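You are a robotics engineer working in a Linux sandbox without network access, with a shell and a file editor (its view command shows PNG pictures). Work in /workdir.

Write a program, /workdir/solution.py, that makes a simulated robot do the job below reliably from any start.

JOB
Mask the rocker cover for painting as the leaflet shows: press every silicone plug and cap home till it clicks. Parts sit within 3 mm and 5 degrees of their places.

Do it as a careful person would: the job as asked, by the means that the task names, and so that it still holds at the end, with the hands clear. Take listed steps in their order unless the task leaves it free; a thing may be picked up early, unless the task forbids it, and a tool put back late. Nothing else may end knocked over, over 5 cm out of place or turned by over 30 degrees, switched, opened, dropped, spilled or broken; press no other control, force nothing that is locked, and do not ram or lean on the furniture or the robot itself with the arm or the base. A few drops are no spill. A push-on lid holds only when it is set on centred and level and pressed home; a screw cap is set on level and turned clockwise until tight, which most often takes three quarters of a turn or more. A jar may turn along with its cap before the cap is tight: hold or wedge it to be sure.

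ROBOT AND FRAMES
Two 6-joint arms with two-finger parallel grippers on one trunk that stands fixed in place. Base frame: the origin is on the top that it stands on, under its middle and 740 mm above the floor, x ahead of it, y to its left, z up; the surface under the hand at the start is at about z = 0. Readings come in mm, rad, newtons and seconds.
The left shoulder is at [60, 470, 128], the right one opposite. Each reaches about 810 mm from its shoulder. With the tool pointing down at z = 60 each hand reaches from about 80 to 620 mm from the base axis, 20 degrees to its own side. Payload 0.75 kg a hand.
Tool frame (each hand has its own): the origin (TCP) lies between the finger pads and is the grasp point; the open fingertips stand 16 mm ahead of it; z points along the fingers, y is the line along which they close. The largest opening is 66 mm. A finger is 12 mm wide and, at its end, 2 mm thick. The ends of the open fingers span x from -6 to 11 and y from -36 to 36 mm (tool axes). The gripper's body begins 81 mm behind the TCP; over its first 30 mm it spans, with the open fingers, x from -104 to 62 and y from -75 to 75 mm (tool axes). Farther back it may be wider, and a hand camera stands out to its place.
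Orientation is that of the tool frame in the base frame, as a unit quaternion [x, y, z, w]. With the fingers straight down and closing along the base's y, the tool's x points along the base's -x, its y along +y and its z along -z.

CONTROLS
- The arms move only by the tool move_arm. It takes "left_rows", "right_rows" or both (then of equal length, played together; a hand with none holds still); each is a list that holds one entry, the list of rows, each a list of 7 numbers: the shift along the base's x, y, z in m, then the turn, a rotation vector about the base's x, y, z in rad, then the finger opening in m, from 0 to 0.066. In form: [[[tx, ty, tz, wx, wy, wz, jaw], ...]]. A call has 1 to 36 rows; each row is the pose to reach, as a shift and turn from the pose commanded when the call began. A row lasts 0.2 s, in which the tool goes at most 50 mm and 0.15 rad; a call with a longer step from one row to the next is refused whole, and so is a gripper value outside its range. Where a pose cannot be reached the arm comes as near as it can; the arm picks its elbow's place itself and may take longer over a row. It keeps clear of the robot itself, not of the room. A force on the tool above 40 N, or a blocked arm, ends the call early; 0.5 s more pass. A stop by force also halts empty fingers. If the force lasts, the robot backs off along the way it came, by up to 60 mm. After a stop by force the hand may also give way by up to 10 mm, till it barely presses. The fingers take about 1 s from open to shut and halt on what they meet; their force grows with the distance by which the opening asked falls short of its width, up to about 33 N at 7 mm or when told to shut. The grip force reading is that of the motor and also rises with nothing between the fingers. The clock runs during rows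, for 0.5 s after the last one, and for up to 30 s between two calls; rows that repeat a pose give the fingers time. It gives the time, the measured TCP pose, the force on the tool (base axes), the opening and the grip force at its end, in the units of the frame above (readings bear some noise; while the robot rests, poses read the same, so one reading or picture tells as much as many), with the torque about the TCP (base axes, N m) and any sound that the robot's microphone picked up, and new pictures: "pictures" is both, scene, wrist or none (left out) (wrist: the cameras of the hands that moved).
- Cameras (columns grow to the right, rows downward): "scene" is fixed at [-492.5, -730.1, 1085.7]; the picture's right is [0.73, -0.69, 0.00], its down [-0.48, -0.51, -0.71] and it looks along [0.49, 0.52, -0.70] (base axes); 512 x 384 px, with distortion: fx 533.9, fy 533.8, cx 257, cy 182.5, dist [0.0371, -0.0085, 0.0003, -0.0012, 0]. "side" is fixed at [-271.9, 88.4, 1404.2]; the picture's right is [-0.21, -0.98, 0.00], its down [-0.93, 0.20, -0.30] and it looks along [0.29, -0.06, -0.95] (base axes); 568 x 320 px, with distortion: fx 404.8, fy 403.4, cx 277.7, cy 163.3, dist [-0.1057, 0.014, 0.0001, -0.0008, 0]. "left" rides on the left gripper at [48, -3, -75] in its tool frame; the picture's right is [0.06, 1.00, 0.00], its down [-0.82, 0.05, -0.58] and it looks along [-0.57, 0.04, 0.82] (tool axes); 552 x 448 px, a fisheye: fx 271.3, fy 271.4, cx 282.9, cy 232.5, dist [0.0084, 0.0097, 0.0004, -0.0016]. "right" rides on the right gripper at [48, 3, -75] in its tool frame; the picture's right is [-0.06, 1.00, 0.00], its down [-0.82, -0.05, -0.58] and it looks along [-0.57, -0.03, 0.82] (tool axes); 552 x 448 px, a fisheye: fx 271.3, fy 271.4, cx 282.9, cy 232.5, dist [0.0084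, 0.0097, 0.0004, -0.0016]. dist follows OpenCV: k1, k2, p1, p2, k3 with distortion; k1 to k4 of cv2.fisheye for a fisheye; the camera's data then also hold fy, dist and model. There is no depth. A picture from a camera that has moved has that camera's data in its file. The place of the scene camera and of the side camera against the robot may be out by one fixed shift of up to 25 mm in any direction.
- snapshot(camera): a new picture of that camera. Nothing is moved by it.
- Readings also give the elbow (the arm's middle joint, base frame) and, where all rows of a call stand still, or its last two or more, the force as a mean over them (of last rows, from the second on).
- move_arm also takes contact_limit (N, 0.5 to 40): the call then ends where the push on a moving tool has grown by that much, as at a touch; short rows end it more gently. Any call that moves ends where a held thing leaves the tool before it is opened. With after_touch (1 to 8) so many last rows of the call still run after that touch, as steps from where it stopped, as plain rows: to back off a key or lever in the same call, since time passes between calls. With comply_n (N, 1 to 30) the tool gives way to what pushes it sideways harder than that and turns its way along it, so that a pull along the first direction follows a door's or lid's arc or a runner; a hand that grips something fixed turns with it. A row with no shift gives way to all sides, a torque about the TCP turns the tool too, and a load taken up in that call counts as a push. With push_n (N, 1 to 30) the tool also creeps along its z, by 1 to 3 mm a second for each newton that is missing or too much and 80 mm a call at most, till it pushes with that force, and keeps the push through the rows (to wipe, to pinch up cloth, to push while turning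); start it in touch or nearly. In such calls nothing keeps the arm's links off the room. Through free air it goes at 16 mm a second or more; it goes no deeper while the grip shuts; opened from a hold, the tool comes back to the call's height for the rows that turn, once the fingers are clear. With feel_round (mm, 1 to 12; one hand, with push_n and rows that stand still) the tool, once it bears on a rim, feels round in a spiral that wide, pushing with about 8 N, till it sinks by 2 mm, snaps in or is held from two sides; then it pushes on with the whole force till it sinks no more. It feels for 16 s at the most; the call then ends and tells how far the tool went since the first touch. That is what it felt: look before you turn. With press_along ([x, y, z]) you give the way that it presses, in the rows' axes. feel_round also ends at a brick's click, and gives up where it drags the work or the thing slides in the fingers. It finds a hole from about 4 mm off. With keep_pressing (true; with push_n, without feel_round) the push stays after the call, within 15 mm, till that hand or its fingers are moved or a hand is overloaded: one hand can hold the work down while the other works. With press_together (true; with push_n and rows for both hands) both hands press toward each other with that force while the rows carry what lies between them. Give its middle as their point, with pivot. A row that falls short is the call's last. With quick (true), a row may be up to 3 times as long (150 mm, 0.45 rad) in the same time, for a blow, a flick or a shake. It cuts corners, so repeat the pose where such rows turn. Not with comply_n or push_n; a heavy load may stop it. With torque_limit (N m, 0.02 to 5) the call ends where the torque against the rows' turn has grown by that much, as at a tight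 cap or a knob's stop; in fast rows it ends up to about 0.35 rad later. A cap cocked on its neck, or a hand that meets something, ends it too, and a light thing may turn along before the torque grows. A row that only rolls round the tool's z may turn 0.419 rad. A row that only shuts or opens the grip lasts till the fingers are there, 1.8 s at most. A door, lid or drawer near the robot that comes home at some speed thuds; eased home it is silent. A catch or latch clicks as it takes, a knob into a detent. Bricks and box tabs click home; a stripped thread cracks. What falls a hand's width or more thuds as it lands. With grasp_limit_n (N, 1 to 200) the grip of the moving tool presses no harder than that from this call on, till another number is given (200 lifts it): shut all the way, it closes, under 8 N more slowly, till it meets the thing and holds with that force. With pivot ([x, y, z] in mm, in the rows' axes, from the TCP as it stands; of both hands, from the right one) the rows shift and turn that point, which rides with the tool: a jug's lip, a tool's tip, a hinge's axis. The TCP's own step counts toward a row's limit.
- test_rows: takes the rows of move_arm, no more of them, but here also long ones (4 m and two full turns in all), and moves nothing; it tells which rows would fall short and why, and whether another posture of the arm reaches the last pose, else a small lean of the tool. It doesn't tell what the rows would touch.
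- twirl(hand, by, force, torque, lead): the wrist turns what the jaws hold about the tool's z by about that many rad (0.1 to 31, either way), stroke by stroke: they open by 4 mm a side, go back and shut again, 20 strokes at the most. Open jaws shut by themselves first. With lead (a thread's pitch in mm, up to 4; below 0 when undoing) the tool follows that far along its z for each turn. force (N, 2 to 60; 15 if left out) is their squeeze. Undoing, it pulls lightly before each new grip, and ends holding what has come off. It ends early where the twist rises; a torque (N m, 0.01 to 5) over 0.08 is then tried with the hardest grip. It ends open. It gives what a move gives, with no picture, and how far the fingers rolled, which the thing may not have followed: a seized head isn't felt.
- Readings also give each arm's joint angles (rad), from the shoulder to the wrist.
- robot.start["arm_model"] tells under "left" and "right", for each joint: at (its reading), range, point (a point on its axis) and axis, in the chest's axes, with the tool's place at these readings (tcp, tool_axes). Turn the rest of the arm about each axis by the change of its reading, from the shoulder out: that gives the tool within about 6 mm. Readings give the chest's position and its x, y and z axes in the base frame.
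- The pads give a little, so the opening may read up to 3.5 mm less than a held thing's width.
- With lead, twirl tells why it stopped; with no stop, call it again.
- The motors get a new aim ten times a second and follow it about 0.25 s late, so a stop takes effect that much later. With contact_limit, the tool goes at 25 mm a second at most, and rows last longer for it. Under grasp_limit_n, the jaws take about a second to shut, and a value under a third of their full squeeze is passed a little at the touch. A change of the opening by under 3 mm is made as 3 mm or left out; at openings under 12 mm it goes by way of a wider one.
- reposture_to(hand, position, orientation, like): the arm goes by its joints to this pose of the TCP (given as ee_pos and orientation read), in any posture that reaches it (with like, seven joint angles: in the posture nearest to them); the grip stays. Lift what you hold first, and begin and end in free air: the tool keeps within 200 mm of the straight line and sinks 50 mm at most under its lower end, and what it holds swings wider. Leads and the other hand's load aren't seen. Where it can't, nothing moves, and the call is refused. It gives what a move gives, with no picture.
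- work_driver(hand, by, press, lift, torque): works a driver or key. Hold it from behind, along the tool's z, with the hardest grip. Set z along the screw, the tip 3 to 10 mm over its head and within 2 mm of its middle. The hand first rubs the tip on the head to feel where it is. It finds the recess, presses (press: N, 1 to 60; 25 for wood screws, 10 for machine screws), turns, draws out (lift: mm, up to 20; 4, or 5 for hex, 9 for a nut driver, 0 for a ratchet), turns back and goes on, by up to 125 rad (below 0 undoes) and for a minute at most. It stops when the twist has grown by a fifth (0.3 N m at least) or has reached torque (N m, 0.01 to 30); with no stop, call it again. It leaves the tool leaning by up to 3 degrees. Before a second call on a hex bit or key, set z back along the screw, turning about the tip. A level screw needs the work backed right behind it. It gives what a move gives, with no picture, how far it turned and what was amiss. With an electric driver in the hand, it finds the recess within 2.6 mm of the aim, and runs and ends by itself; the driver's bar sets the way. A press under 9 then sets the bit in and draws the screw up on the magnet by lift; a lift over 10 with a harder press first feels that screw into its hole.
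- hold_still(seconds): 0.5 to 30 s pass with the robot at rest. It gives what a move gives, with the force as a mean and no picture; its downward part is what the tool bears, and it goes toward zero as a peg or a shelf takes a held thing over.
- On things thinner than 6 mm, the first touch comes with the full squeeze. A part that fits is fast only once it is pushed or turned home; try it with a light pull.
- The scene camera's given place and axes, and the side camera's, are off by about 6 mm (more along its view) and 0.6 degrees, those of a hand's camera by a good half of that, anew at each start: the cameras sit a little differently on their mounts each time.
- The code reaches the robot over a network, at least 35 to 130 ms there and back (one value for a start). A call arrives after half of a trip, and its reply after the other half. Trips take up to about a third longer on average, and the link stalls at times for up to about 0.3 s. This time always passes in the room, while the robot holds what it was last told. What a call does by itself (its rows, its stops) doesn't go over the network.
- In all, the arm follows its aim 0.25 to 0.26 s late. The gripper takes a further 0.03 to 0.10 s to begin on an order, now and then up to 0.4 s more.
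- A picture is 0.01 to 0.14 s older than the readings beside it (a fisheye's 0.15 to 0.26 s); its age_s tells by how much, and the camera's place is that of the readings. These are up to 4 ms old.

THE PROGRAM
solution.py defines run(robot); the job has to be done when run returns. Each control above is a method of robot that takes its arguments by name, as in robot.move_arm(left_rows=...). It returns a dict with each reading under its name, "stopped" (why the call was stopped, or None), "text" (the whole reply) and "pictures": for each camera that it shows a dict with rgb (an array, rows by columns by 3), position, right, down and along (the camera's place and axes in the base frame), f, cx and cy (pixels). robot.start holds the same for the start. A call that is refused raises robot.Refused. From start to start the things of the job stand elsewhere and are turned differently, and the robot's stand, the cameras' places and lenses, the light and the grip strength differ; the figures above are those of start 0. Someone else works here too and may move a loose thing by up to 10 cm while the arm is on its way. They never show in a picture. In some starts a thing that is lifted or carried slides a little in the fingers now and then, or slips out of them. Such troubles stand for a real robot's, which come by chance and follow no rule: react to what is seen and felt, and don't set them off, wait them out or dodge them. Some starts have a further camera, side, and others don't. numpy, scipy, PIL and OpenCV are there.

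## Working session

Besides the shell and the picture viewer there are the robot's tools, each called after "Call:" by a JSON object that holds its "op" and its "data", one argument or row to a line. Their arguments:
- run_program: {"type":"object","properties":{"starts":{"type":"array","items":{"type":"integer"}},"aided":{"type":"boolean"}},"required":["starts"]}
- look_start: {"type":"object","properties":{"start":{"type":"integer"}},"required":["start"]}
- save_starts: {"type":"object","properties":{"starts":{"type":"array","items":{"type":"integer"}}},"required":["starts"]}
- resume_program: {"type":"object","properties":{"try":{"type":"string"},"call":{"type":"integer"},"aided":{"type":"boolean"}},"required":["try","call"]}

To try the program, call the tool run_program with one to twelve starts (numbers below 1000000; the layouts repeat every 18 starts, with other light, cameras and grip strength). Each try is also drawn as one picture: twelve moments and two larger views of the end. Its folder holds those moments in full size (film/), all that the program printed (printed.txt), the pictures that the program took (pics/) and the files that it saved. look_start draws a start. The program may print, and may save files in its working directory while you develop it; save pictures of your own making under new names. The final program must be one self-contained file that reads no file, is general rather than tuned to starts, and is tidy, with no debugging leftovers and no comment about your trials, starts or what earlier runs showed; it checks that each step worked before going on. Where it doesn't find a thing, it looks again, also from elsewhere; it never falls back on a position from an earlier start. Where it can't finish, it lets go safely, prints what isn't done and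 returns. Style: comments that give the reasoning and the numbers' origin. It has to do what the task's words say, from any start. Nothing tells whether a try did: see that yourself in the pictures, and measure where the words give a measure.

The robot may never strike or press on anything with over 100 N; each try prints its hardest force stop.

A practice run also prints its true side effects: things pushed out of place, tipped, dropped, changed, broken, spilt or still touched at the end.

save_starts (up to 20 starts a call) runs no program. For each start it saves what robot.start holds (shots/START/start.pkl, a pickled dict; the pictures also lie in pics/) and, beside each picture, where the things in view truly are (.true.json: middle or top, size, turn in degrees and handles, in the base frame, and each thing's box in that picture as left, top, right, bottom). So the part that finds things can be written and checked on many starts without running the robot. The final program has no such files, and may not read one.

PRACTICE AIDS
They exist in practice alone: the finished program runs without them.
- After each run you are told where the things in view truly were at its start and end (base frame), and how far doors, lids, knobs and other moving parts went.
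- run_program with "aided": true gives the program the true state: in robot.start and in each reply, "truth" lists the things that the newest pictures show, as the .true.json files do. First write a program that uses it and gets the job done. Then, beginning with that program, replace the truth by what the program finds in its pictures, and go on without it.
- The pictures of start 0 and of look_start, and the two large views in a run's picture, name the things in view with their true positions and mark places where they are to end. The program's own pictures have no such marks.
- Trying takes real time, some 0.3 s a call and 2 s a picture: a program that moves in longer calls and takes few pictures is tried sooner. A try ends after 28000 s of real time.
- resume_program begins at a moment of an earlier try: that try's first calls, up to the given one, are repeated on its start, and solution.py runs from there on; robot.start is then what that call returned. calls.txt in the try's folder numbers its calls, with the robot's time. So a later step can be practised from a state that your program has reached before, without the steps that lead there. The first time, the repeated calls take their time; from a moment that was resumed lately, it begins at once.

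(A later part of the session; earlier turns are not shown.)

```bash
cd /workdir; wc -l src/*.py; cat src/l_job.py
```

```text
   132 src/a_base.py
   150 src/b_kin.py
   202 src/c_view.py
   167 src/d_cover.py
   167 src/e_arm.py
   163 src/f_world.py
   109 src/g_things.py
   216 src/h_parts.py
    38 src/i_look.py
   147 src/j_grip.py
   297 src/k_job.py
   531 src/l_job.py
  2319 total


# Pushes in N.  Parts click at 7 to 19; at about that, the grip begins to slide down a plug's taper.
GRIPPED_PUSHES = [(force, 0, 0) for force in (6, 10, 13, 16, 19)]
BARE_PUSHES = ([(force, 0, 0) for force in (3, 3, 7, 10, 13, 16, 19)]
               + [(16, 2 * np.cos(2.5 * k), 2 * np.sin(2.5 * k)) for k in range(5) for _ in range(2)])


@dataclass
class Plan:
    """How an arm is to take a part that is meant for a place.  If `taker` is set, the part
    cannot be seated from that hold and is first laid down so that this arm can take it."""
    cost: float
    arm: Arm
    part: Part
    place: tuple
    taker: Arm
    R: np.ndarray
    p: np.ndarray
    jaw: float
    way: np.ndarray                # postures from that pose up into the open


class Job(Workshop):
    def __init__(self, robot):
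        super().__init__(robot)
        self.plan = None           # the plan that is being followed
        self.hold = None           # its part, in the tool's frame, while that is in the fingers
        self.upset = False         # whether a step has broken off
        self.cover_in_doubt = False

    def open_places(self, kind):
        return [xy for xy in kind.places if (kind, xy) not in self.filled]

    def at_hand(self, kind):
        """The loose parts of a kind, without those that have defeated every try."""
        return [part for part in self.loose if part.kind is kind and part.failures < 6]

    # -- finding parts again ------------------------------------------------
    def look_round(self, around, radius, count):
        arm = self.nearest_arm(around)
        self.park(self.other(arm))
        cells = np.r_[around[:2], 15.0] + np.concatenate([circle((0, 0, 0), r * radius, 10) for r in (0.15, 0.5, 0.85)])
        cells[:, 2] += np.minimum(Terrain(self.cover.solids()).height(cells), DECK[2])
        views = self.survey(arm, cells, count, 130 + 0.4 * radius, 200 + 0.4 * radius)
        LOG_BOARDS(self, views)
        for board in self.boards:          # in its place, a board scores about half of its edge points
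            (score,), (seen,) = board.match(views, board.p[None], np.array([board.yaw]), 2.0)
            if np.linalg.norm(board.p - around) < 200 and seen > 40 and score < 0.05 * seen:
                self.find_again(board, arm)
        self.take_stock(views, around, radius)

    def search(self, kind):
        """Looks for a part of this kind: where one went missing, and then all over the bench."""
        spots = [(x, y, 0) for x in (-70, 110) for y in (-390, -210, 0, 210, 390)] + [(260, -330, 0), (260, 330, 0)]
        last = self.missed_at.get(kind, self.boards[kind.cap].p)
        for spot in [last, *sorted(np.array(spots, float), key=lambda spot: np.linalg.norm(spot - last))]:
            LOG_NOTE("search", spot)
            try:
                self.look_round(spot, 140, 5)
            except Trouble:
                self.rise(self.nearest_arm(spot))
            if self.at_hand(kind):
                return
        raise Defeat(f"no {kind.name} is to be found")

    def look_into(self, cap):
        """Tells a cap's open end from its closed one, by a close look at either."""
        arm = self.nearest_arm(cap.centre)
        self.park(self.other(arm))
        terrain, screens = self.terrain(arm), self.terrain(arm, [part for part in self.loose if part is not cap])
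        th, eyes, shown = viewpoints(arm, terrain, cap.centre[None], 105, 170, self.random)
        facing = unit(eyes - cap.centre) @ cap.axis
        rim = circle((0, 0, 0), 0.6 * cap.kind.r_top, 6)[:, :2] @ np.array(across(cap.axis))
        free = np.where(facing > 0, *(in_sight(screens, eyes, cap.at(h) + rim, np.geomspace(2, 110, 20)).mean(1) ** 3
                                      for h in (cap.kind.length, 0)))
        merit = 3 * np.abs(facing) * free * shown[:, 0] * 120 / np.linalg.norm(eyes - cap.centre, axis=1)
        view = self.look(arm, th, merit, terrain)
        seen = fit_part(cap, [view], 5.0, (2.0, 0.1))
        is_open = end_in_view(seen, view) if seen.support > 0.5 else None
        if is_open is None:
            cap.looks += 1
            arm.setbacks.append(arm.th)
            if seen.support < 0.7:
                self.look_round(cap.centre, 120, 4)
        else:
            cap.end_seen = True
            if is_open == (cap.axis @ (view.p - cap.centre) > 0):
                cap.axis = -cap.axis

    def give_over(self, arm, part, th):
        """A part was not as expected: has another look, and will try another posture."""
        LOG_NOTE("give over")
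        part.failures += 1
        arm.setbacks.append(th)
        self.rise(arm)
        self.look_round(part.centre, 120, 4)

    # -- taking a part ------------------------------------------------------
    def approach(self, arm, terrain, R, p, jaw):
        """The way up from a pose, or None.  With the elbow folded far, the robot is asked whether it
        will go there, and 2 mm beyond.  It answers for the fingers as they stand, so these are set first."""
        way = way_up(arm, terrain, R, p, jaw)
        if way is None or way[0][2] < 2.3:
            return way
        path, beyond = route(arm, terrain, arm.th, way[-1]), p + 2 * unit(arm.calibration.shoulder() * [1, 1, 0] - p)
        if path is None:
            return None
        if abs(arm.jaw_aim - jaw) > 3:
            arm.grip(jaw)
        path = np.r_[np.linspace(arm.th, path[0], 7)[1:], np.linspace(*path, 7)[1:-1], way[::-1], [arm.calibration.angles(R, beyond)]]
        return way if arm.can_reach(path) else None

    def plans(self, arm, part, terrain, tables):
        """For each place, this arm's best way to get the part there."""
        room = self.room(arm, without=part)
        cost, R, p, jaw, slant = grasps(arm, part, room)
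        # Laying it down and taking it again costs as much as three tight spots.
        detour = 3 + 2 * part.relaid + 3 * resting_leans(part.kind, part.axis @ R).min(1)
        postures, ways = arm.calibration.angles(R, p), {}
        for xy, table in tables.items():
            onward = {taker: table[taker].min() + HANDOVER * (taker is not arm) for taker in self.arms}
            taker = min(onward, key=onward.get)
            direct, indirect = cost_at(slant, table[arm]) + 99 * part.in_doubt(), detour + onward[taker]
            total = cost + np.minimum(direct, indirect) + part.failures
            for _ in range(16):
                k = total.argmin()
                if total[k] > 50:
                    break
                if k not in ways:
                    ways[k] = self.approach(arm, terrain, R[k], p[k], jaw[k])
                if ways[k] is not None:
                    yield Plan(total[k], arm, part, xy, None if direct[k] < indirect[k] else taker, R[k], p[k], jaw[k], ways[k])
                    break
                total[np.abs(postures - postures[k]).max(1) < 0.12] = np.inf

    def choose(self, kind):
        """Shares the places out among the parts, so that the hard places get the handy
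        parts, and begins with the easiest pair, which makes room for the others.
        A part that has been left on the cover comes first."""
        parts, places = self.at_hand(kind), self.open_places(kind)
        rooms = {arm: self.room(arm) for arm in self.arms}
        tables = {xy: {arm: seating_costs(arm, kind, self.home_of(kind, xy), rooms[arm]) for arm in self.arms} for xy in places}
        costs, best = np.full((len(parts), len(places)), 99.0), {}
        for (i, part), arm in itertools.product(enumerate(parts), self.arms):
            if np.linalg.norm(part.centre - arm.calibration.shoulder()) < REACH:
                for plan in self.plans(arm, part, rooms[arm].cluttered, tables):
                    pair = i, places.index(plan.place)
                    if plan.cost < costs[pair]:
                        costs[pair], best[pair] = plan.cost, plan
        LOG_COSTS(costs)
        pairs = ([pair for pair in best if parts[pair[0]].centre[2] > DECK[2]]
                 or [pair for pair in zip(*linear_sum_assignment(costs)) if pair in best])
        return best[min(pairs, key=lambda pair: costs[pair])] if pairs else None

    def pick(self, plan):
        arm, part, way = plan.arm, plan.part, plan.way
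        self.park(self.other(arm))
        arm.jaw_aim = JAW_OPEN
        self.travel(arm, way[-1], picture=True)
        # This view counts as exact: the part is wanted where this arm, errors and all, finds it.
        view = self.view(arm)
        view.covariance = np.zeros((6, 6))
        seen = fit_part(part, [view], 5.0, (1.5, 0.07))
        others = [other for other in self.loose + self.all_seated() if other is not part]
        intruding = strangers(view, others + [seen], part.centre, 60)
        LOG_PICK(plan, view, seen, intruding)
        LOG_BOARDS(self, [view])
        if seen.support < 0.45 or np.linalg.norm(seen.centre - part.centre) > 5 or intruding > 60 * (1 + part.failures):
            return self.give_over(arm, part, way[0])
        swing = about(2, np.cross(part.axis, seen.axis)[2])
        R, p = swing @ plan.R, seen.centre + swing @ (plan.p - part.centre)
        steps = arm.calibration.tool(way)[1] - plan.p + p
        arm.grip(plan.jaw)
        arm.move(arm.line(R, steps[-1]))
        hover = steps[min(2 + int(part.kind.r_top / 10), len(steps) - 1)]      # the fingertips just clear of it
        if not arm.can_reach(arm.calibration.angles(R, steps[::-1])):
            part.centre, part.axis = seen.centre, seen.axis
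            return arm.setbacks.append(way[0])
        if not (arm.reach(R, hover) and arm.reach(R, p, tolerance=1.2, step=4.0)):
            return self.give_over(arm, part, way[0])
        arm.grip(0, GENTLE_GRIP if part.kind.cap else FULL_GRIP)
        hold = hold_of(seen, *arm.pose())
        hold.centre[1] = 0                 # the fingers have centred it
        LOG_NOTE("jaw", arm.jaw, plan.jaw)
        if not 0.55 * (plan.jaw - 9) < arm.jaw < plan.jaw - 2:
            arm.grip(plan.jaw)
            return self.give_over(arm, part, way[0])
        self.loose.remove(part)
        self.plan, self.hold = plan, hold
        self.rise(arm)

    def lay_down(self):
        """Lays the held part on a bare spot, turned so that it can be taken and seated from there."""
        arm, taker, hold, kind = self.plan.arm, self.plan.taker, self.hold, self.hold.kind
        self.park(self.other(arm))
        room, takers_room = self.room(arm), self.room(taker)
        table = seating_costs(taker, kind, self.home_of(kind, self.plan.place), takers_room)
        cost, R, p = layings(arm, taker, hold, room, self.random)
        options = []
        for k in np.argsort(cost)[:30 if taker is arm else 90]:
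            way = way_up(arm, room.cluttered, R[k], p[k]) if np.isfinite(cost[k]) else None
            if way is not None:
                laid = at_rest(hold.moved(R[k], p[k]), room.firm, 0.4, 12)
                again, *_, slant = grasps(taker, laid, takers_room)
                onward = (again + np.minimum(cost_at(slant, table), 5 + table.min())).min()
                options.append((cost[k] + min(onward, 20), k, way, laid))
        if not options:
            self.plan.taker = arm
            raise Trouble(f"there is no room to lay the {kind.name} down")
        total, k, way, laid = min(options, key=lambda option: option[0])
        LOG_NOTE("lay", taker.side, cost[k], total, laid.centre, laid.axis)
        self.travel(arm, way[-1], room.cluttered)
        for height in (30, 8, 0):
            arm.move(arm.line(R[k], p[k] + height * UP), step=8)
        self.let_go(replace(laid, relaid=laid.relaid + 1, looks=0))
        self.rise(arm)
        self.look_round(laid.centre, 50, 3)

    def let_go(self, part):
        """Opens the fingers, leaving the part about there."""
        self.plan.arm.grip(max(self.plan.arm.jaw + 2, 2 * part.kind.r_top) + LET_GO)
        self.hold = None
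        self.loose.append(part)

    def make_room(self, part):
        """A part that lies against a board's edge cannot be taken: pushes the board up to 20 mm
        away from it with the shut fingertips, low on that edge.  Says if it could."""
        board = min(self.boards, key=lambda board: np.linalg.norm(board.p - part.centre))
        half, local = board.edges[:, :2].max(0), ((part.centre - board.p) @ board.R)[:2]
        side = np.argmax(np.abs(local) - half)
        away, along = -np.sign(local[side]) * board.R[:, side], board.R[:, 1 - side]
        far_edge = board.p + away * half[side] + np.linspace(-1, 1, 60)[:, None] * along * half[1 - side]
        terrain = self.terrain(self.arms[0])
        distance = sum(np.cumprod([terrain.height(far_edge + d * away).max() == 0 for d in range(4, 24)]))
        if not -3 < abs(local[side]) - half[side] < 22 or distance < 10 or board.pushed + distance > 40:
            return False
        offsets = np.repeat([0, -15, 15, -30, 30], 3 * len(HEADINGS))
        R = np.resize(hand_axes(HEADINGS[:, None], np.array([-0.3, 0, 0.3])), (len(offsets), 3, 3))
        fingers = placed(np.concatenate(both_fingers(FINGER_POINTS, 0.0)), R, np.zeros(3))
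        low = fingers[..., 2].min(1)
        lead = np.where(fingers[..., 2] < low[:, None] + 9, fingers @ away, -np.inf).max(1)
        touch = (board.p - away * (half[side] + lead)[:, None] + along * (offsets - R @ PAD @ along)[:, None]
                 + UP * (4 - low)[:, None])
        arm, before = self.nearest_arm(part.centre), board.p
        self.park(self.other(arm))
        room = self.room(arm)
        cost = room.awkwardness(arm, R, touch - 6 * away, 0.0, 0.0) + 0.03 * np.abs(offsets)
        board.p = before + (distance + 4) * away
        cost += self.room(arm).awkwardness(arm, R, touch + distance * away, 0.0, 0.0)
        board.p = before
        for k in np.argsort(cost)[:8]:
            way = self.approach(arm, room.cluttered, R[k], touch[k] - 6 * away, 0.0) if np.isfinite(cost[k]) else None
            if way is not None:
                LOG_NOTE("make room", part.centre, away * distance, cost[k], offsets[k])
                arm.jaw_aim = 0
                self.travel(arm, way[-1])
                arm.move(way[:1:-1], step=12)
                if arm.reach(R[k], touch[k] - 6 * away, step=4.0):
                    board.p, board.pushed = before + distance * away, board.pushed + distance
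                    self.to_check += [part.centre, board.p]
                    arm.move(arm.line(R[k], touch[k] + distance * away), step=3)
                    arm.move(arm.line(R[k], touch[k] + (distance - 6) * away))
                self.rise(arm)
                self.find_again(board, arm)
                return True
        return False

    # -- seating it ---------------------------------------------------------
    def stand_over(self, arm, hold, home):
        """Brings the held part over its place, and the other hand's camera to watch it there."""
        watcher, kind = self.other(arm), hold.kind
        room = self.room(arm)
        screens = Terrain(self.fixed_solids() + [part.outline() for part in self.all_seated()])
        cost, R, p = seatings(arm, hold, home, room)
        mouth = home + (kind.z_mouth - kind.z_home + 3) * UP
        options = []
        for k in np.argsort(cost)[[0, 1, 2, 4, 7, 11, 16]]:
            way = way_up(arm, room.cluttered, R[k], p[k]) if cost[k] < min(cost.min() + 1.5, 7) else None
            if way is not None:
                terrain = self.terrain(watcher, postures=[way[0], way[-1]])
                over = p[k] + mouth - home
                th, merit = watch_postures(watcher, terrain, screens, R[k], over, mouth,
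                                           over + R[k] @ arm.calibration.mount[1], self.random)
                options.append((cost[k] - np.max(merit - 0.1 * strain(watcher, th), initial=-9), k, way, terrain, th, merit))
        if not options:
            return False
        total, k, way, terrain, th, merit = min(options, key=lambda option: option[0])
        LOG_NOTE("over", arm.side, cost[k], merit.max(initial=0), np.degrees([np.arctan2(-hold.axis[0], -hold.axis[2]), HEADINGS[k]]), way[0][2])
        self.park(watcher)
        self.travel(arm, way[-1], room.cluttered, picture=True)
        self.go_to_best(watcher, th, merit, terrain)
        return True

    def measure(self, arm, hold):
        """The held part as both hands' cameras see it, with their poses taken from the cover itself.
        Put into the tool's frame by the joint readings, it takes up whatever error these still have."""
        R, p = arm.pose()
        views = [self.view(arm), self.view(self.other(arm))]
        views[1].hide_hand(R, p, arm.jaw)
        tracked = [self.follow_cover(views[1], p), track_cover(views[0], self.cover, self.filled, least=0.35) is not None]
        # The fingers hide too much of it to tell its tilt well, so that is held to what it
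        # was, unless another fits much better: then the part has slipped.
        best = fit_part(hold.moved(R, p), views, 6.0, (4.0, 0.02))
        for slip in (0, 0.35, -0.35, 0.7, -0.7) if best.support < 0.55 else ():
            guess = hold.moved(about(1, slip), PAD - about(1, slip) @ PAD).moved(R, p)
            fit = fit_part(guess, views, 8.0, (8.0, 0.15))
            best = fit if fit.support > best.support + 0.12 else best
        LOG_HELD(self, arm, hold, views, best, self.home_of(hold.kind, self.plan.place))
        if not any(tracked) or best.support < 0.3:
            self.cover_in_doubt = True
            self.other(arm).setbacks.append(self.other(arm).th)
            raise Trouble(f"the {hold.kind.name} and its place are not to be seen together")
        return hold_of(best, R, p)

    def start_in(self, arm, xy):
        """Lines the held part up and lowers it some way into its bore or over its pin.
        These take it from 2 mm off; a try that stops on the rim is made again."""
        kind, planned = self.hold.kind, arm.pose()[0]
        depth, bumps = kind.z_mouth - kind.z_home, 0
        for attempt in range(12):
            hold = self.hold = self.measure(arm, self.hold)
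            (R, p), tip, home = arm.pose(), hold.at(0), self.home_of(kind, xy)
            off, tilt = R @ tip + p - home, np.cross(R @ hold.axis, UP)
            if (planned @ hold.axis)[2] < np.cos(0.16):        # it has slipped: the hand must stand otherwise
                return False
            if np.linalg.norm(off[:2]) < 0.8 + 0.07 * attempt and off[2] < depth + 7 and np.linalg.norm(tilt) < 0.05:
                way = arm.line(R, home - R @ tip + (depth - 10) * UP)
                arm.move(way, step=2.5)
                LOG_PRESS(arm, -1, R, home - R @ tip, tip)
                if -arm.miss(R, home - R @ tip, tip)[2] < depth - 4:
                    return True
                arm.play([arm.th], way[-1])
                arm.move(arm.line(R, arm.pose()[1] + 5 * UP))
                bumps += 1
                if bumps == 4:
                    self.hold.end_seen = False
                    break
            else:
                R = turn(tilt) @ R if np.linalg.norm(tilt) > 0.025 else R
                gap = 3.5 if np.linalg.norm(off[:2]) < 6 else 12
                arm.reach(R, home - R @ tip + (depth + gap) * UP, tip, tolerance=0.6)
        arm.setbacks.append(arm.th)
        return False

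    def seat(self):
        arm, kind, xy = self.plan.arm, self.hold.kind, self.plan.place
        self.hold.tries += 1
        if self.hold.in_doubt() or self.hold.tries % 4 == 0 or not self.stand_over(arm, self.hold, self.home_of(kind, xy)):
            self.plan.taker = arm
            return
        arm.clicked = False
        if not self.start_in(arm, xy):
            return self.rise(arm)
        R, tip, home = arm.pose()[0], self.hold.at(0), self.home_of(kind, xy)
        if kind.cap:                       # once the pin fills it, a cap can be gripped hard
            arm.move(arm.line(R, home - R @ tip + UP), step=2.5)
            arm.grip(0)
            if arm.jaw < 1.7 * kind.r_top:     # it gives, so the pin is not in it
                arm.grip(0, GENTLE_GRIP)
                self.hold.end_seen = False
                return self.rise(arm)
        arm.press(R, home - R @ tip, tip, GRIPPED_PUSHES)
        LOG_NOTE("CLICK" if arm.clicked else "NOCLICK", kind.name, xy)
        if not arm.clicked and arm.miss(R, home - R @ tip, tip)[2] < -5:       # it has caught beside its place
            arm.grip(0, GENTLE_GRIP if kind.cap else FULL_GRIP)
            return self.rise(arm)
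        part = replace(self.hold, centre=self.seated(kind, xy).centre + 1.5 * UP, axis=UP, tamps=0)
        self.let_go(part)
        self.leave(arm, part, xy)
        self.park(self.other(arm))

    def leave(self, arm, part, xy):
        """Takes the hand from a part that it has pushed.  That is home if it has
        clicked, which it may do only as it is let go; else it gets a look."""
        try:
            self.rise(arm)
        finally:
            if arm.clicked:
                self.loose.remove(part)
                self.filled.append((part.kind, xy))
        LOG_NOTE("left", arm.clicked)
        if not arm.clicked:
            self.look_round(part.centre, 50, 3)

    def half_seated(self, kind):
        """A part that stands in or on an open place of its kind, and that place."""
        for part, xy in itertools.product(self.at_hand(kind), self.open_places(kind)):
            off = part.centre - self.seated(kind, xy).centre
            if np.linalg.norm(off[:2]) < 5 and off[2] < 9 and abs(part.axis[2]) > 0.9 and part.tamps < 3:
                return part, xy
        return None

    def tamp(self, part, xy):
        """Pushes a part home with the shut fingertips, which cannot slide along it as a grip does.
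        A plug can lean by 15 degrees in its bore but clicks only within 5, so its top is
        first drawn over the bore's middle, and then stirred round that."""
        part.tamps += 1
        top, leans = self.seated(part.kind, xy).at(part.kind.length), np.repeat([0.2, 0.35, 0.5, 0.65], len(HEADINGS))
        axes, options = hand_axes(np.resize(HEADINGS, len(leans)), leans), []
        for arm in self.arms:
            room = self.room(arm, without=part)
            cost = room.awkwardness(arm, axes, top - axes @ FINGERTIP, 0.0, 0.0) + 2 * leans
            options += [(cost[k], arm, room, axes[k]) for k in np.argsort(cost)[:20] if np.isfinite(cost[k])]
        for _, arm, room, R in sorted(options, key=lambda option: option[0]):
            if (way := way_up(arm, room.cluttered, R, top - R @ FINGERTIP)) is not None:
                break
        else:
            raise Trouble(f"the fingertips cannot get at the {part.kind.name}")
        self.park(self.other(arm))
        arm.jaw_aim = 0
        self.travel(arm, way[-1], picture=True)
        view = self.view(arm)
        if track_cover(view, self.cover, self.filled, least=0.35) is None:
            self.cover_in_doubt = True
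            raise Trouble("the cover is not where it was")
        # Where the camera finds the fingertips, put into the tool's frame by the joint readings.
        (R_mount, p_mount), (R_read, p_read) = arm.calibration.camera_in_tool(), arm.pose()
        tip = R_read.T @ (view.p + view.R @ R_mount.T @ (FINGERTIP - p_mount) - p_read)
        seen = fit_part(part, [view], 3.0, (2.0, 0.15)).at(part.kind.length)
        seen = view.on_plane(view.project(seen), max(top[2], part.at(part.kind.length)[2]))
        upright = (top - seen)[:2]
        pushes = [(force, *upright + shift) for force, *shift in BARE_PUSHES]
        arm.clicked = False
        LOG_NOTE("tamp", upright, part.centre, part.axis)
        borne = arm.reach(R, seen + 5 * UP - R @ tip, tip) and arm.press(R, np.r_[seen[:2], top[2]] - R @ tip, tip, pushes)
        LOG_NOTE("TAMP CLICK" if arm.clicked else "TAMP NOCLICK", part.kind.name, xy, part.tamps, tip - FINGERTIP)
        # What stays upright at that height, however it is pushed and stirred, has clicked unheard.
        arm.clicked |= bool(borne and part.tamps == 3 and np.linalg.norm(upright) < 1.3 and seen[2] < top[2] + 1)
        if not arm.clicked:
            arm.setbacks.append(arm.th)
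        self.leave(arm, part, xy)

    # -- the whole of it ----------------------------------------------------
    def recover(self):
        """Gets the hands clear after a step has broken off, and notes a part that has fallen."""
        if self.hold is not None and not self.plan.arm.holding():
            fallen, self.hold = self.hold.moved(*self.plan.arm.pose()), None
            self.missed_at[fallen.kind] = fallen.centre
            self.to_check.append(fallen.centre)
            LOG_NOTE("FALLEN", fallen.centre)
        for arm in self.arms:
            self.rise(arm)
        if self.cover_in_doubt:
            self.find_again(self.cover, min(self.arms, key=Arm.holding))
            self.cover_in_doubt = False

    def step(self, kind):
        if self.upset or (self.hold is not None and not self.plan.arm.holding()):
            self.recover()
            self.upset = False
        elif self.hold is not None:
            self.lay_down() if self.plan.taker else self.seat()
        elif self.to_check:
            self.look_round(self.to_check.pop(), 130, 5)
        elif not self.at_hand(kind):
            self.search(kind)
        elif half_seated := self.half_seated(kind):
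            self.tamp(*half_seated)
        elif doubtful := [cap for cap in self.at_hand(kind) if cap.in_doubt() and cap.looks < 3]:
            self.look_into(doubtful[0])
        elif any(self.make_room(part) for part in self.at_hand(kind) if part.failures >= 2):
            for part in self.at_hand(kind):
                part.failures = 0
        elif plan := self.choose(kind):
            self.pick(plan)
        else:
            for part in self.at_hand(kind):
                part.failures += 2
                self.to_check.append(part.centre)

    def fill(self, kind):
        for _ in range(20 * len(kind.places) + 25):
            if not self.open_places(kind):
                return
            try:
                self.step(kind)
            except SURPRISES as surprise:
                print(f"Trying again: {surprise}.")
                self.upset = True
        raise Defeat(f"a {kind.name} would not go home")

    def inspect(self):
        """Looks the cover over, and opens again each place whose part is in none of the pictures."""
        arm = self.nearest_arm(self.cover.p)
        self.park(self.other(arm))
        tops = np.array([part.at(part.kind.length) for part in self.all_seated()])
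        views = self.survey(arm, tops, 3)
        views = [view for view in views if track_cover(view, self.cover, self.filled, least=0.35) is not None]
        for place, part, top in zip(list(self.filled), self.all_seated(), tops):
            face = circle(top, 0.6 * part.kind.r_top)
            shares = [(view.sample(view.colours, view.project(face)) == KINDS.index(part.kind) + 1).mean()
                      for view in views if view.shows(face).all()]
            LOG_NOTE("inspect", part.kind.name, np.array(shares))
            if len(shares) >= 2 and max(shares) < 0.1 and not any(
                    fit_part(part, [view], 2.0, (1.0, 0.03)).support > 0.3 for view in views):
                self.filled.remove(place)

    def clear_away(self):
        """Lays down what is still held, and takes both hands up and out of the way."""
        for _ in range(4):
            try:
                self.recover()
                if self.hold is not None:
                    self.plan.taker = self.plan.arm
                    self.lay_down()
                for arm in self.arms:
                    arm.jaw_aim = JAW_OPEN
                    self.park(arm)
                return
            except SURPRISES as surprise:
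                print(f"Trying again: {surprise}.")


def run(robot):
    job = Job(robot)
    try:
        job.start()
        for _ in range(2):
            for kind in KINDS:
                job.fill(kind)
            job.persist(job.inspect)
            if len(job.filled) == len(PLACES):
                break
    except (Defeat, *SURPRISES) as defeat:
        print(f"Giving up: {defeat}.")
    if job.cover.found:
        job.clear_away()
    for kind in KINDS:
        if job.open_places(kind):
            print(f"Not done: {len(job.open_places(kind))} of {len(kind.places)} of the {kind.name}s.")
```

```bash
cd /workdir; cat src/k_job.py; grep -n "FALLEN \[  88" -A14 runs/048_start125/notes.txt | cut -c1-220
```

```text
# ---------------------------------------------------------------------------
# The job
# ---------------------------------------------------------------------------
class Trouble(Exception):
    """A step did not go as planned; the caller may try another way."""


class Defeat(Exception):
    """The job cannot be finished."""


SURPRISES = (Trouble, ValueError, cv2.error)       # a fit to a poor picture may come out singular


class Workshop:
    """The robot together with what it knows of the bench.  The world frame is the
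    one that the cover had when it was first seen."""

    def __init__(self, robot):
        self.robot = robot
        self.arms = [Arm(robot, side) for side in ("left", "right")]
        self.random = np.random.default_rng(1)
        self.cover, self.boards, self.leaflet = make_cover(), make_boards(), make_leaflet()
        self.corner = None
        self.loose = []            # parts that lie about
        self.filled = []           # the places that have their part
        self.views = []            # the pictures of the first look round
        self.surveyed = False
        self.missed_at = {}        # for each kind, where a part of it was last seen and then not
        self.to_check = []         # spots at which things may have changed

    def other(self, arm):
        return self.arms[arm is self.arms[0]]

    def nearest_arm(self, point):
        return min(self.arms, key=lambda arm: np.linalg.norm(arm.calibration.shoulder() - point))

    # -- the map ------------------------------------------------------------
    def home_of(self, kind, xy):
        """Where the tip of a seated part is."""
        return self.cover.R @ np.r_[xy, kind.z_home] + self.cover.p

    def seated(self, kind, xy):
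        return Part(kind, self.home_of(kind, xy) + kind.length / 2 * UP, UP)

    def all_seated(self):
        return [self.seated(*place) for place in self.filled]

    def fixed_solids(self):
        solids = self.cover.solids() + self.corner.solids()
        for board in self.boards:
            solids += board.solids() if board.found else []
        if self.leaflet.found:
            solids += self.leaflet.solids()
        else:                      # it may stand anywhere behind the cover
            solids += [step + [FLANGE[0], 0, 0] for step in leaflet_steps(0, 340)]
        solids.append(corners((-600, -900, 0), (600, -690, 200)))      # the bench's far end, with bottles and a box
        shoulders = [arm.calibration.shoulder() * [1, 1, 0] for arm in self.arms]
        for foot in shoulders:     # plate, waist and shoulder
            solids += [circle(foot + z * UP, r) for r, z in ((103, 22), (76, 80), (60, 175))]
        mast = np.mean([foot - arm.linkage.shoulder * [1, 1, 0] for foot, arm in zip(shoulders, self.arms)], 0)
        return solids + [circle(mast + 90 * UP, 50), circle(mast + [-10, 0, 900], 32)]

    def terrain(self, arm, parts=None, postures=None):
        """The map for one arm's moves, with these loose parts and the other arm in these postures."""
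        other = self.other(arm)
        solids = self.fixed_solids()
        for th in [other.th] if postures is None else postures:
            solids += arm_solids(other, th)
        if not self.surveyed:      # a part upright on a board is 44 mm high
            solids.append(corners((-300, -500, 0), (300, 500, 46)))
        parts = (self.loose if parts is None else parts) + self.all_seated()
        return Terrain(solids + [part.outline() for part in parts])

    def room(self, arm, without=None):
        """The maps for planning, with the other arm out of the way."""
        parked = [self.other(arm).linkage.angles(*self.home(self.other(arm)))]
        clutter = [part for part in self.loose if part is not without]
        return Room(self.terrain(arm, [], parked), self.terrain(arm, clutter, parked))

    # -- moving and looking -------------------------------------------------
    def travel(self, arm, goal, terrain=None, **options):
        terrain, home = terrain or self.terrain(arm), arm.linkage.angles(*self.home(arm))
        legs = [route(arm, terrain, arm.th, goal)]
        if legs[0] is None:
            legs = [route(arm, terrain, arm.th, home), route(arm, terrain, home, goal)]
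        if any(leg is None for leg in legs):
            arm.setbacks.append(goal)
            raise Trouble(f"no clear way for the {arm.side} arm")
        arm.move(np.concatenate(legs), **options)

    def rise(self, arm):
        """Straight up, till the arm is free to travel."""
        terrain = self.terrain(arm)
        for _ in range(3):
            if terrain.travel_gap(arm, arm.th) > -4:
                return
            R, p = arm.pose()
            way = way_up(arm, terrain, R, p, max(arm.jaw, 20))
            if way is None:
                return arm.move(arm.line(R, p + np.clip(130 - p[2], 0, 80) * UP), step=12)
            arm.move(way, step=12)

    def home(self, arm):
        """High, before its own shoulder: there the arm is clear of everything."""
        return hand_axes(0.0, 0.0), np.array([280, 0.9 * arm.linkage.shoulder[1], 280])

    def park(self, arm):
        goal = arm.linkage.angles(*self.home(arm))
        if np.abs(goal - arm.th).max() > 0.1:
            self.travel(arm, goal, hold=0)

    def view(self, arm):
        """The arm's picture from where it now rests."""
        picture = arm.reply["pictures"].pop(arm.side, None) or self.robot.snapshot(camera=arm.side)["pictures"][arm.side]
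        view = View(picture, arm.th, arm.jaw, arm.gains)
        view.arm = arm
        view.hide_fingers(arm.calibration.mount)
        view.R, view.p = arm.calibration.camera(arm.th)
        LOG_VIEW(view)
        return view

    def go_to_best(self, arm, candidates, merit, terrain):
        """Goes to the best of these postures that can be reached, and takes a picture."""
        arm.jaw_aim = JAW_OPEN
        merit = merit - 0.05 * np.abs(candidates - arm.th).max(1) - 0.1 * strain(arm, candidates)
        for k in np.argsort(-merit)[:6]:
            path = route(arm, terrain, arm.th, candidates[k])
            if path is not None:
                return arm.move(path, picture=True)
        raise Trouble(f"the {arm.side} camera cannot get a view")

    def look(self, arm, candidates, merit, terrain):
        self.go_to_best(arm, candidates, merit, terrain)
        return self.view(arm)

    # -- getting started ----------------------------------------------------
    def persist(self, action, *arguments):
        for _ in range(4):
            try:
                return action(*arguments)
            except SURPRISES as surprise:
                print(f"Trying again: {surprise}.")
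        raise Defeat("the arms cannot get a look round the bench")

    def raise_arms(self):
        start = self.robot.start
        for arm in self.arms[::-1]:
            picture = start["pictures"][arm.side]
            R, p = arm.linkage.pose(arm.th)
            stated = Rotation.from_matrix(np.stack([picture[k] for k in ("right", "down", "along")], 1)).as_matrix()
            views = [View(picture, arm.th, arm.jaw)]
            R_home, p_home = self.home(arm)
            t = np.linspace(0, 1, 8)[1:, None]
            arm.move(arm.linkage.angles(turn(t * turn_between(R_home, R)) @ R, p + t * (p_home - p)), picture=True)
            views.append(View(arm.reply["pictures"][arm.side], arm.th, arm.jaw))
            arm.calibration.mount = fit_mount(views, R.T @ stated, R.T @ (picture["position"] - p))
            arm.home_view = self.view(arm)
            arm.gains = arm.home_view.gains = white_balance(arm.home_view)
            self.views.append(arm.home_view)

    def find_cover(self):
        """Looks down from high up, short of where the leaflet could be, till the cover shows."""
        arm = self.arms[0]
        for x, y, heading in ((245, 100, -0.7), (230, 60, -0.3), (265, 130, -1.2), (250, 20, 0.0),
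                              (250, 200, -1.0), (260, 120, 0.0), (220, 150, -1.6), (270, 60, -0.9)):
            arm.move([arm.linkage.angles(hand_axes(heading, 0.0), np.array([x, y, 210.0]))], picture=True)
            view = self.view(arm)
            covariance = track_cover(view, self.cover, self.filled) if search_cover(view) else None
            if covariance is not None:
                arm.calibration.add(view.th, view.R, view.p, covariance)
                self.other(arm).calibration.stand_with(arm.calibration)
                self.views.append(view)
                self.cover.found = True
                # Till it has been seen, the side wall is taken to touch the left arm's foot.
                self.corner = make_corner((400, arm.calibration.shoulder()[1] + 110))
                arm.wall_y = self.corner.p[1]
                return
        raise Trouble("the rocker cover is not to be seen")

    def find_corner(self, arm):
        view = arm.home_view
        view.R, view.p = arm.calibration.camera(view.th)
        self.corner.locate([view], (90, 120), 0)
        arm.wall_y = self.corner.p[1]

    def learn_from(self, view):
        calibration = view.arm.calibration
        if len(calibration.sightings) < 3:
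            search_cover(view)
        covariance = track_cover(view, self.cover, self.filled)
        if covariance is not None:
            calibration.add(view.th, view.R, view.p, covariance)
        self.views.append(view)

    def calibrate(self, arm):
        """Looks at the cover in postures as unlike one another as can be."""
        terrain = self.terrain(arm)
        marks = np.array([(*xy, kind.z_mouth + 1) for kind, xy in PLACES])
        tried = [arm.th]
        while len(arm.calibration.sightings) < 6:
            if len(tried) > 14:
                raise Trouble(f"the {arm.side} camera does not make out the cover")
            th, eyes, shown = viewpoints(arm, terrain, marks, 170, 240, self.random)
            steep = unit(eyes - marks.mean(0))[:, 2]
            unlike = np.linalg.norm((th[:, None] - tried) * [1, 1.5, 1.5, 1, 1, 0.5], axis=-1).min(1)
            # The first views, with the arm's errors still unknown, must show all bores from above.
            boldness = 0.1 if len(arm.calibration.sightings) < 2 else 0.7
            merit = 1.5 * np.minimum(shown.mean(1), 0.9 - 0.4 * boldness) + np.minimum(steep, 1 - 0.3 * boldness)
            self.learn_from(self.look(arm, th, merit + boldness * np.minimum(unlike, 1), terrain))
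            tried.append(arm.th)

    def survey(self, arm, targets, count, nearest=190, farthest=270, known=()):
        """Takes pictures, each from where it adds most to what is known of the targets."""
        terrain = self.terrain(arm)
        screens = Terrain(self.fixed_solids())

        def worth(eyes, shown):
            return sight_information(eyes, targets, shown * in_sight(screens, eyes, targets) * steep_enough(eyes, targets))

        views = list(known)
        for _ in range(count):
            so_far = 0.03 * np.eye(3) + sum(worth(view.p, view.shows(targets)) for view in views)
            th, eyes, shown = viewpoints(arm, terrain, targets, nearest, farthest, self.random)
            views.append(self.look(arm, th, np.linalg.slogdet(so_far + worth(eyes, shown))[1].mean(1), terrain))
        return views[len(known):]

    def locate(self, thing, views, span, swing):
        """Finds a big thing in those views that show most of where it last was."""
        outline = placed(thing.edges[:, :3], thing.R, thing.p)
        views = sorted(views, key=lambda v: -v.shows(outline).sum() / np.sqrt(np.linalg.norm(v.p - thing.p)))
        return thing.locate(views[:8], span, swing)

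    def find_again(self, thing, arm):
        """Looks for the cover or a board within the 10 cm by which it may have been moved."""
        outline = placed(thing.edges[:, :3] * [1.4, 1.2, 1], thing.R, thing.p) + 50 * UP
        thing.locate(self.survey(arm, outline, 3, 220, 300), (110, 110), 0.5)
        LOG_NOTE("cover" if thing is self.cover else "cover board", thing.p, thing.yaw, thing.quality)

    def follow_cover(self, view, spot):
        """Sets a view's pose by the cover's edges, and says if it could.  Near the spot, the joints
        tell that pose to within 3 mm; if the two differ by more, then the cover has slid."""
        R, p = view.R, view.p
        if track_cover(view, self.cover, self.filled, least=0.35) is None:
            return False
        shift = (R @ view.R.T @ (spot - view.p) + p - spot) * [1, 1, 0]
        if np.linalg.norm(shift) > 3.3:
            yaw = turn_between(R, view.R)[2]
            view.R, self.cover.yaw = about(2, yaw) @ view.R, self.cover.yaw + yaw
            view.p, self.cover.p = (about(2, yaw) @ (q - spot) + spot + shift for q in (view.p, self.cover.p))
            LOG_NOTE("cover follows", self.cover.p, self.cover.yaw)
        return True

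    def take_stock(self, views, around, radius):
        """Brings the list of loose parts up to date within `radius` mm of a point."""
        for part in list(self.loose):
            showing = [view for view in views if view.shows(part.outline()).mean() > 0.6]
            if np.linalg.norm((part.centre - around)[:2]) < radius and len(showing) >= 2:
                self.loose.remove(part)
                fit = fit_part(part, showing, 3.0)
                if fit.support > 0.55:
                    self.loose.append(fit)
                else:
                    self.missed_at[part.kind] = part.centre
        # The leaflet shows parts in their colours, so it is walled off.
        ground = Terrain(self.fixed_solids() + [solid + 500 * UP for solid in self.leaflet.solids()])
        for kind in KINDS:
            if any((kind, xy) not in self.filled for xy in kind.places):
                self.loose += find_parts(kind, views, ground, around, radius, self.loose + self.all_seated())
        self.loose = [at_rest(part, ground) for part in self.loose]

    def start(self):
        """Calibrates both arms on the cover, and maps the bench on both sides of it."""
        self.raise_arms()
        self.persist(self.find_cover)
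        sides = []
        for arm, side in zip(self.arms, (1, -1)):
            self.persist(self.calibrate, arm)
            if side > 0:
                self.find_corner(arm)
            cells = np.array([(x, side * y, 15.0) for x in range(-130, 171, 30) for y in range(180, 441, 30)])
            sides.append((self.persist(self.survey, arm, cells, 7), cells.mean(0)))
            for view in sides[-1][0]:
                self.learn_from(view)
            self.persist(self.park, arm)
        for view in self.views:
            view.R, view.p = view.arm.calibration.camera(view.th)
            view.covariance = CALIBRATED
        for board, arm in zip(self.boards, self.arms):
            if not self.locate(board, self.views, (40, 40), 0.3):
                self.persist(self.find_again, board, arm)
                self.persist(self.park, arm)
        self.locate(self.leaflet, self.views, (70, 150), 0.3)
        self.find_corner(self.arms[0])
        for views, middle in sides:
            self.take_stock(views, middle, 300)
        self.surveyed = True
358:    FALLEN [  88.68 -139.48  134.28]
359-  boards 5/25 16/89 40/71
360-Trying again: the right camera cannot get a view.
361-Trying again: the right camera cannot get a view.
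362-Trying again: the right camera cannot get a view.
363-Trying again: the right camera cannot get a view.
364-Trying again: the right camera cannot get a view.
365-Trying again: the right camera cannot get a view.
366-Trying again: the right camera cannot get a view.
367-Trying again: the right camera cannot get a view.
368-Trying again: the right camera cannot get a view.
369-Trying again: the right camera cannot get a view.
370-Trying again: the right camera cannot get a view.
371-Trying again: the right camera cannot get a view.
372-Trying again: the right camera cannot get a view.
```

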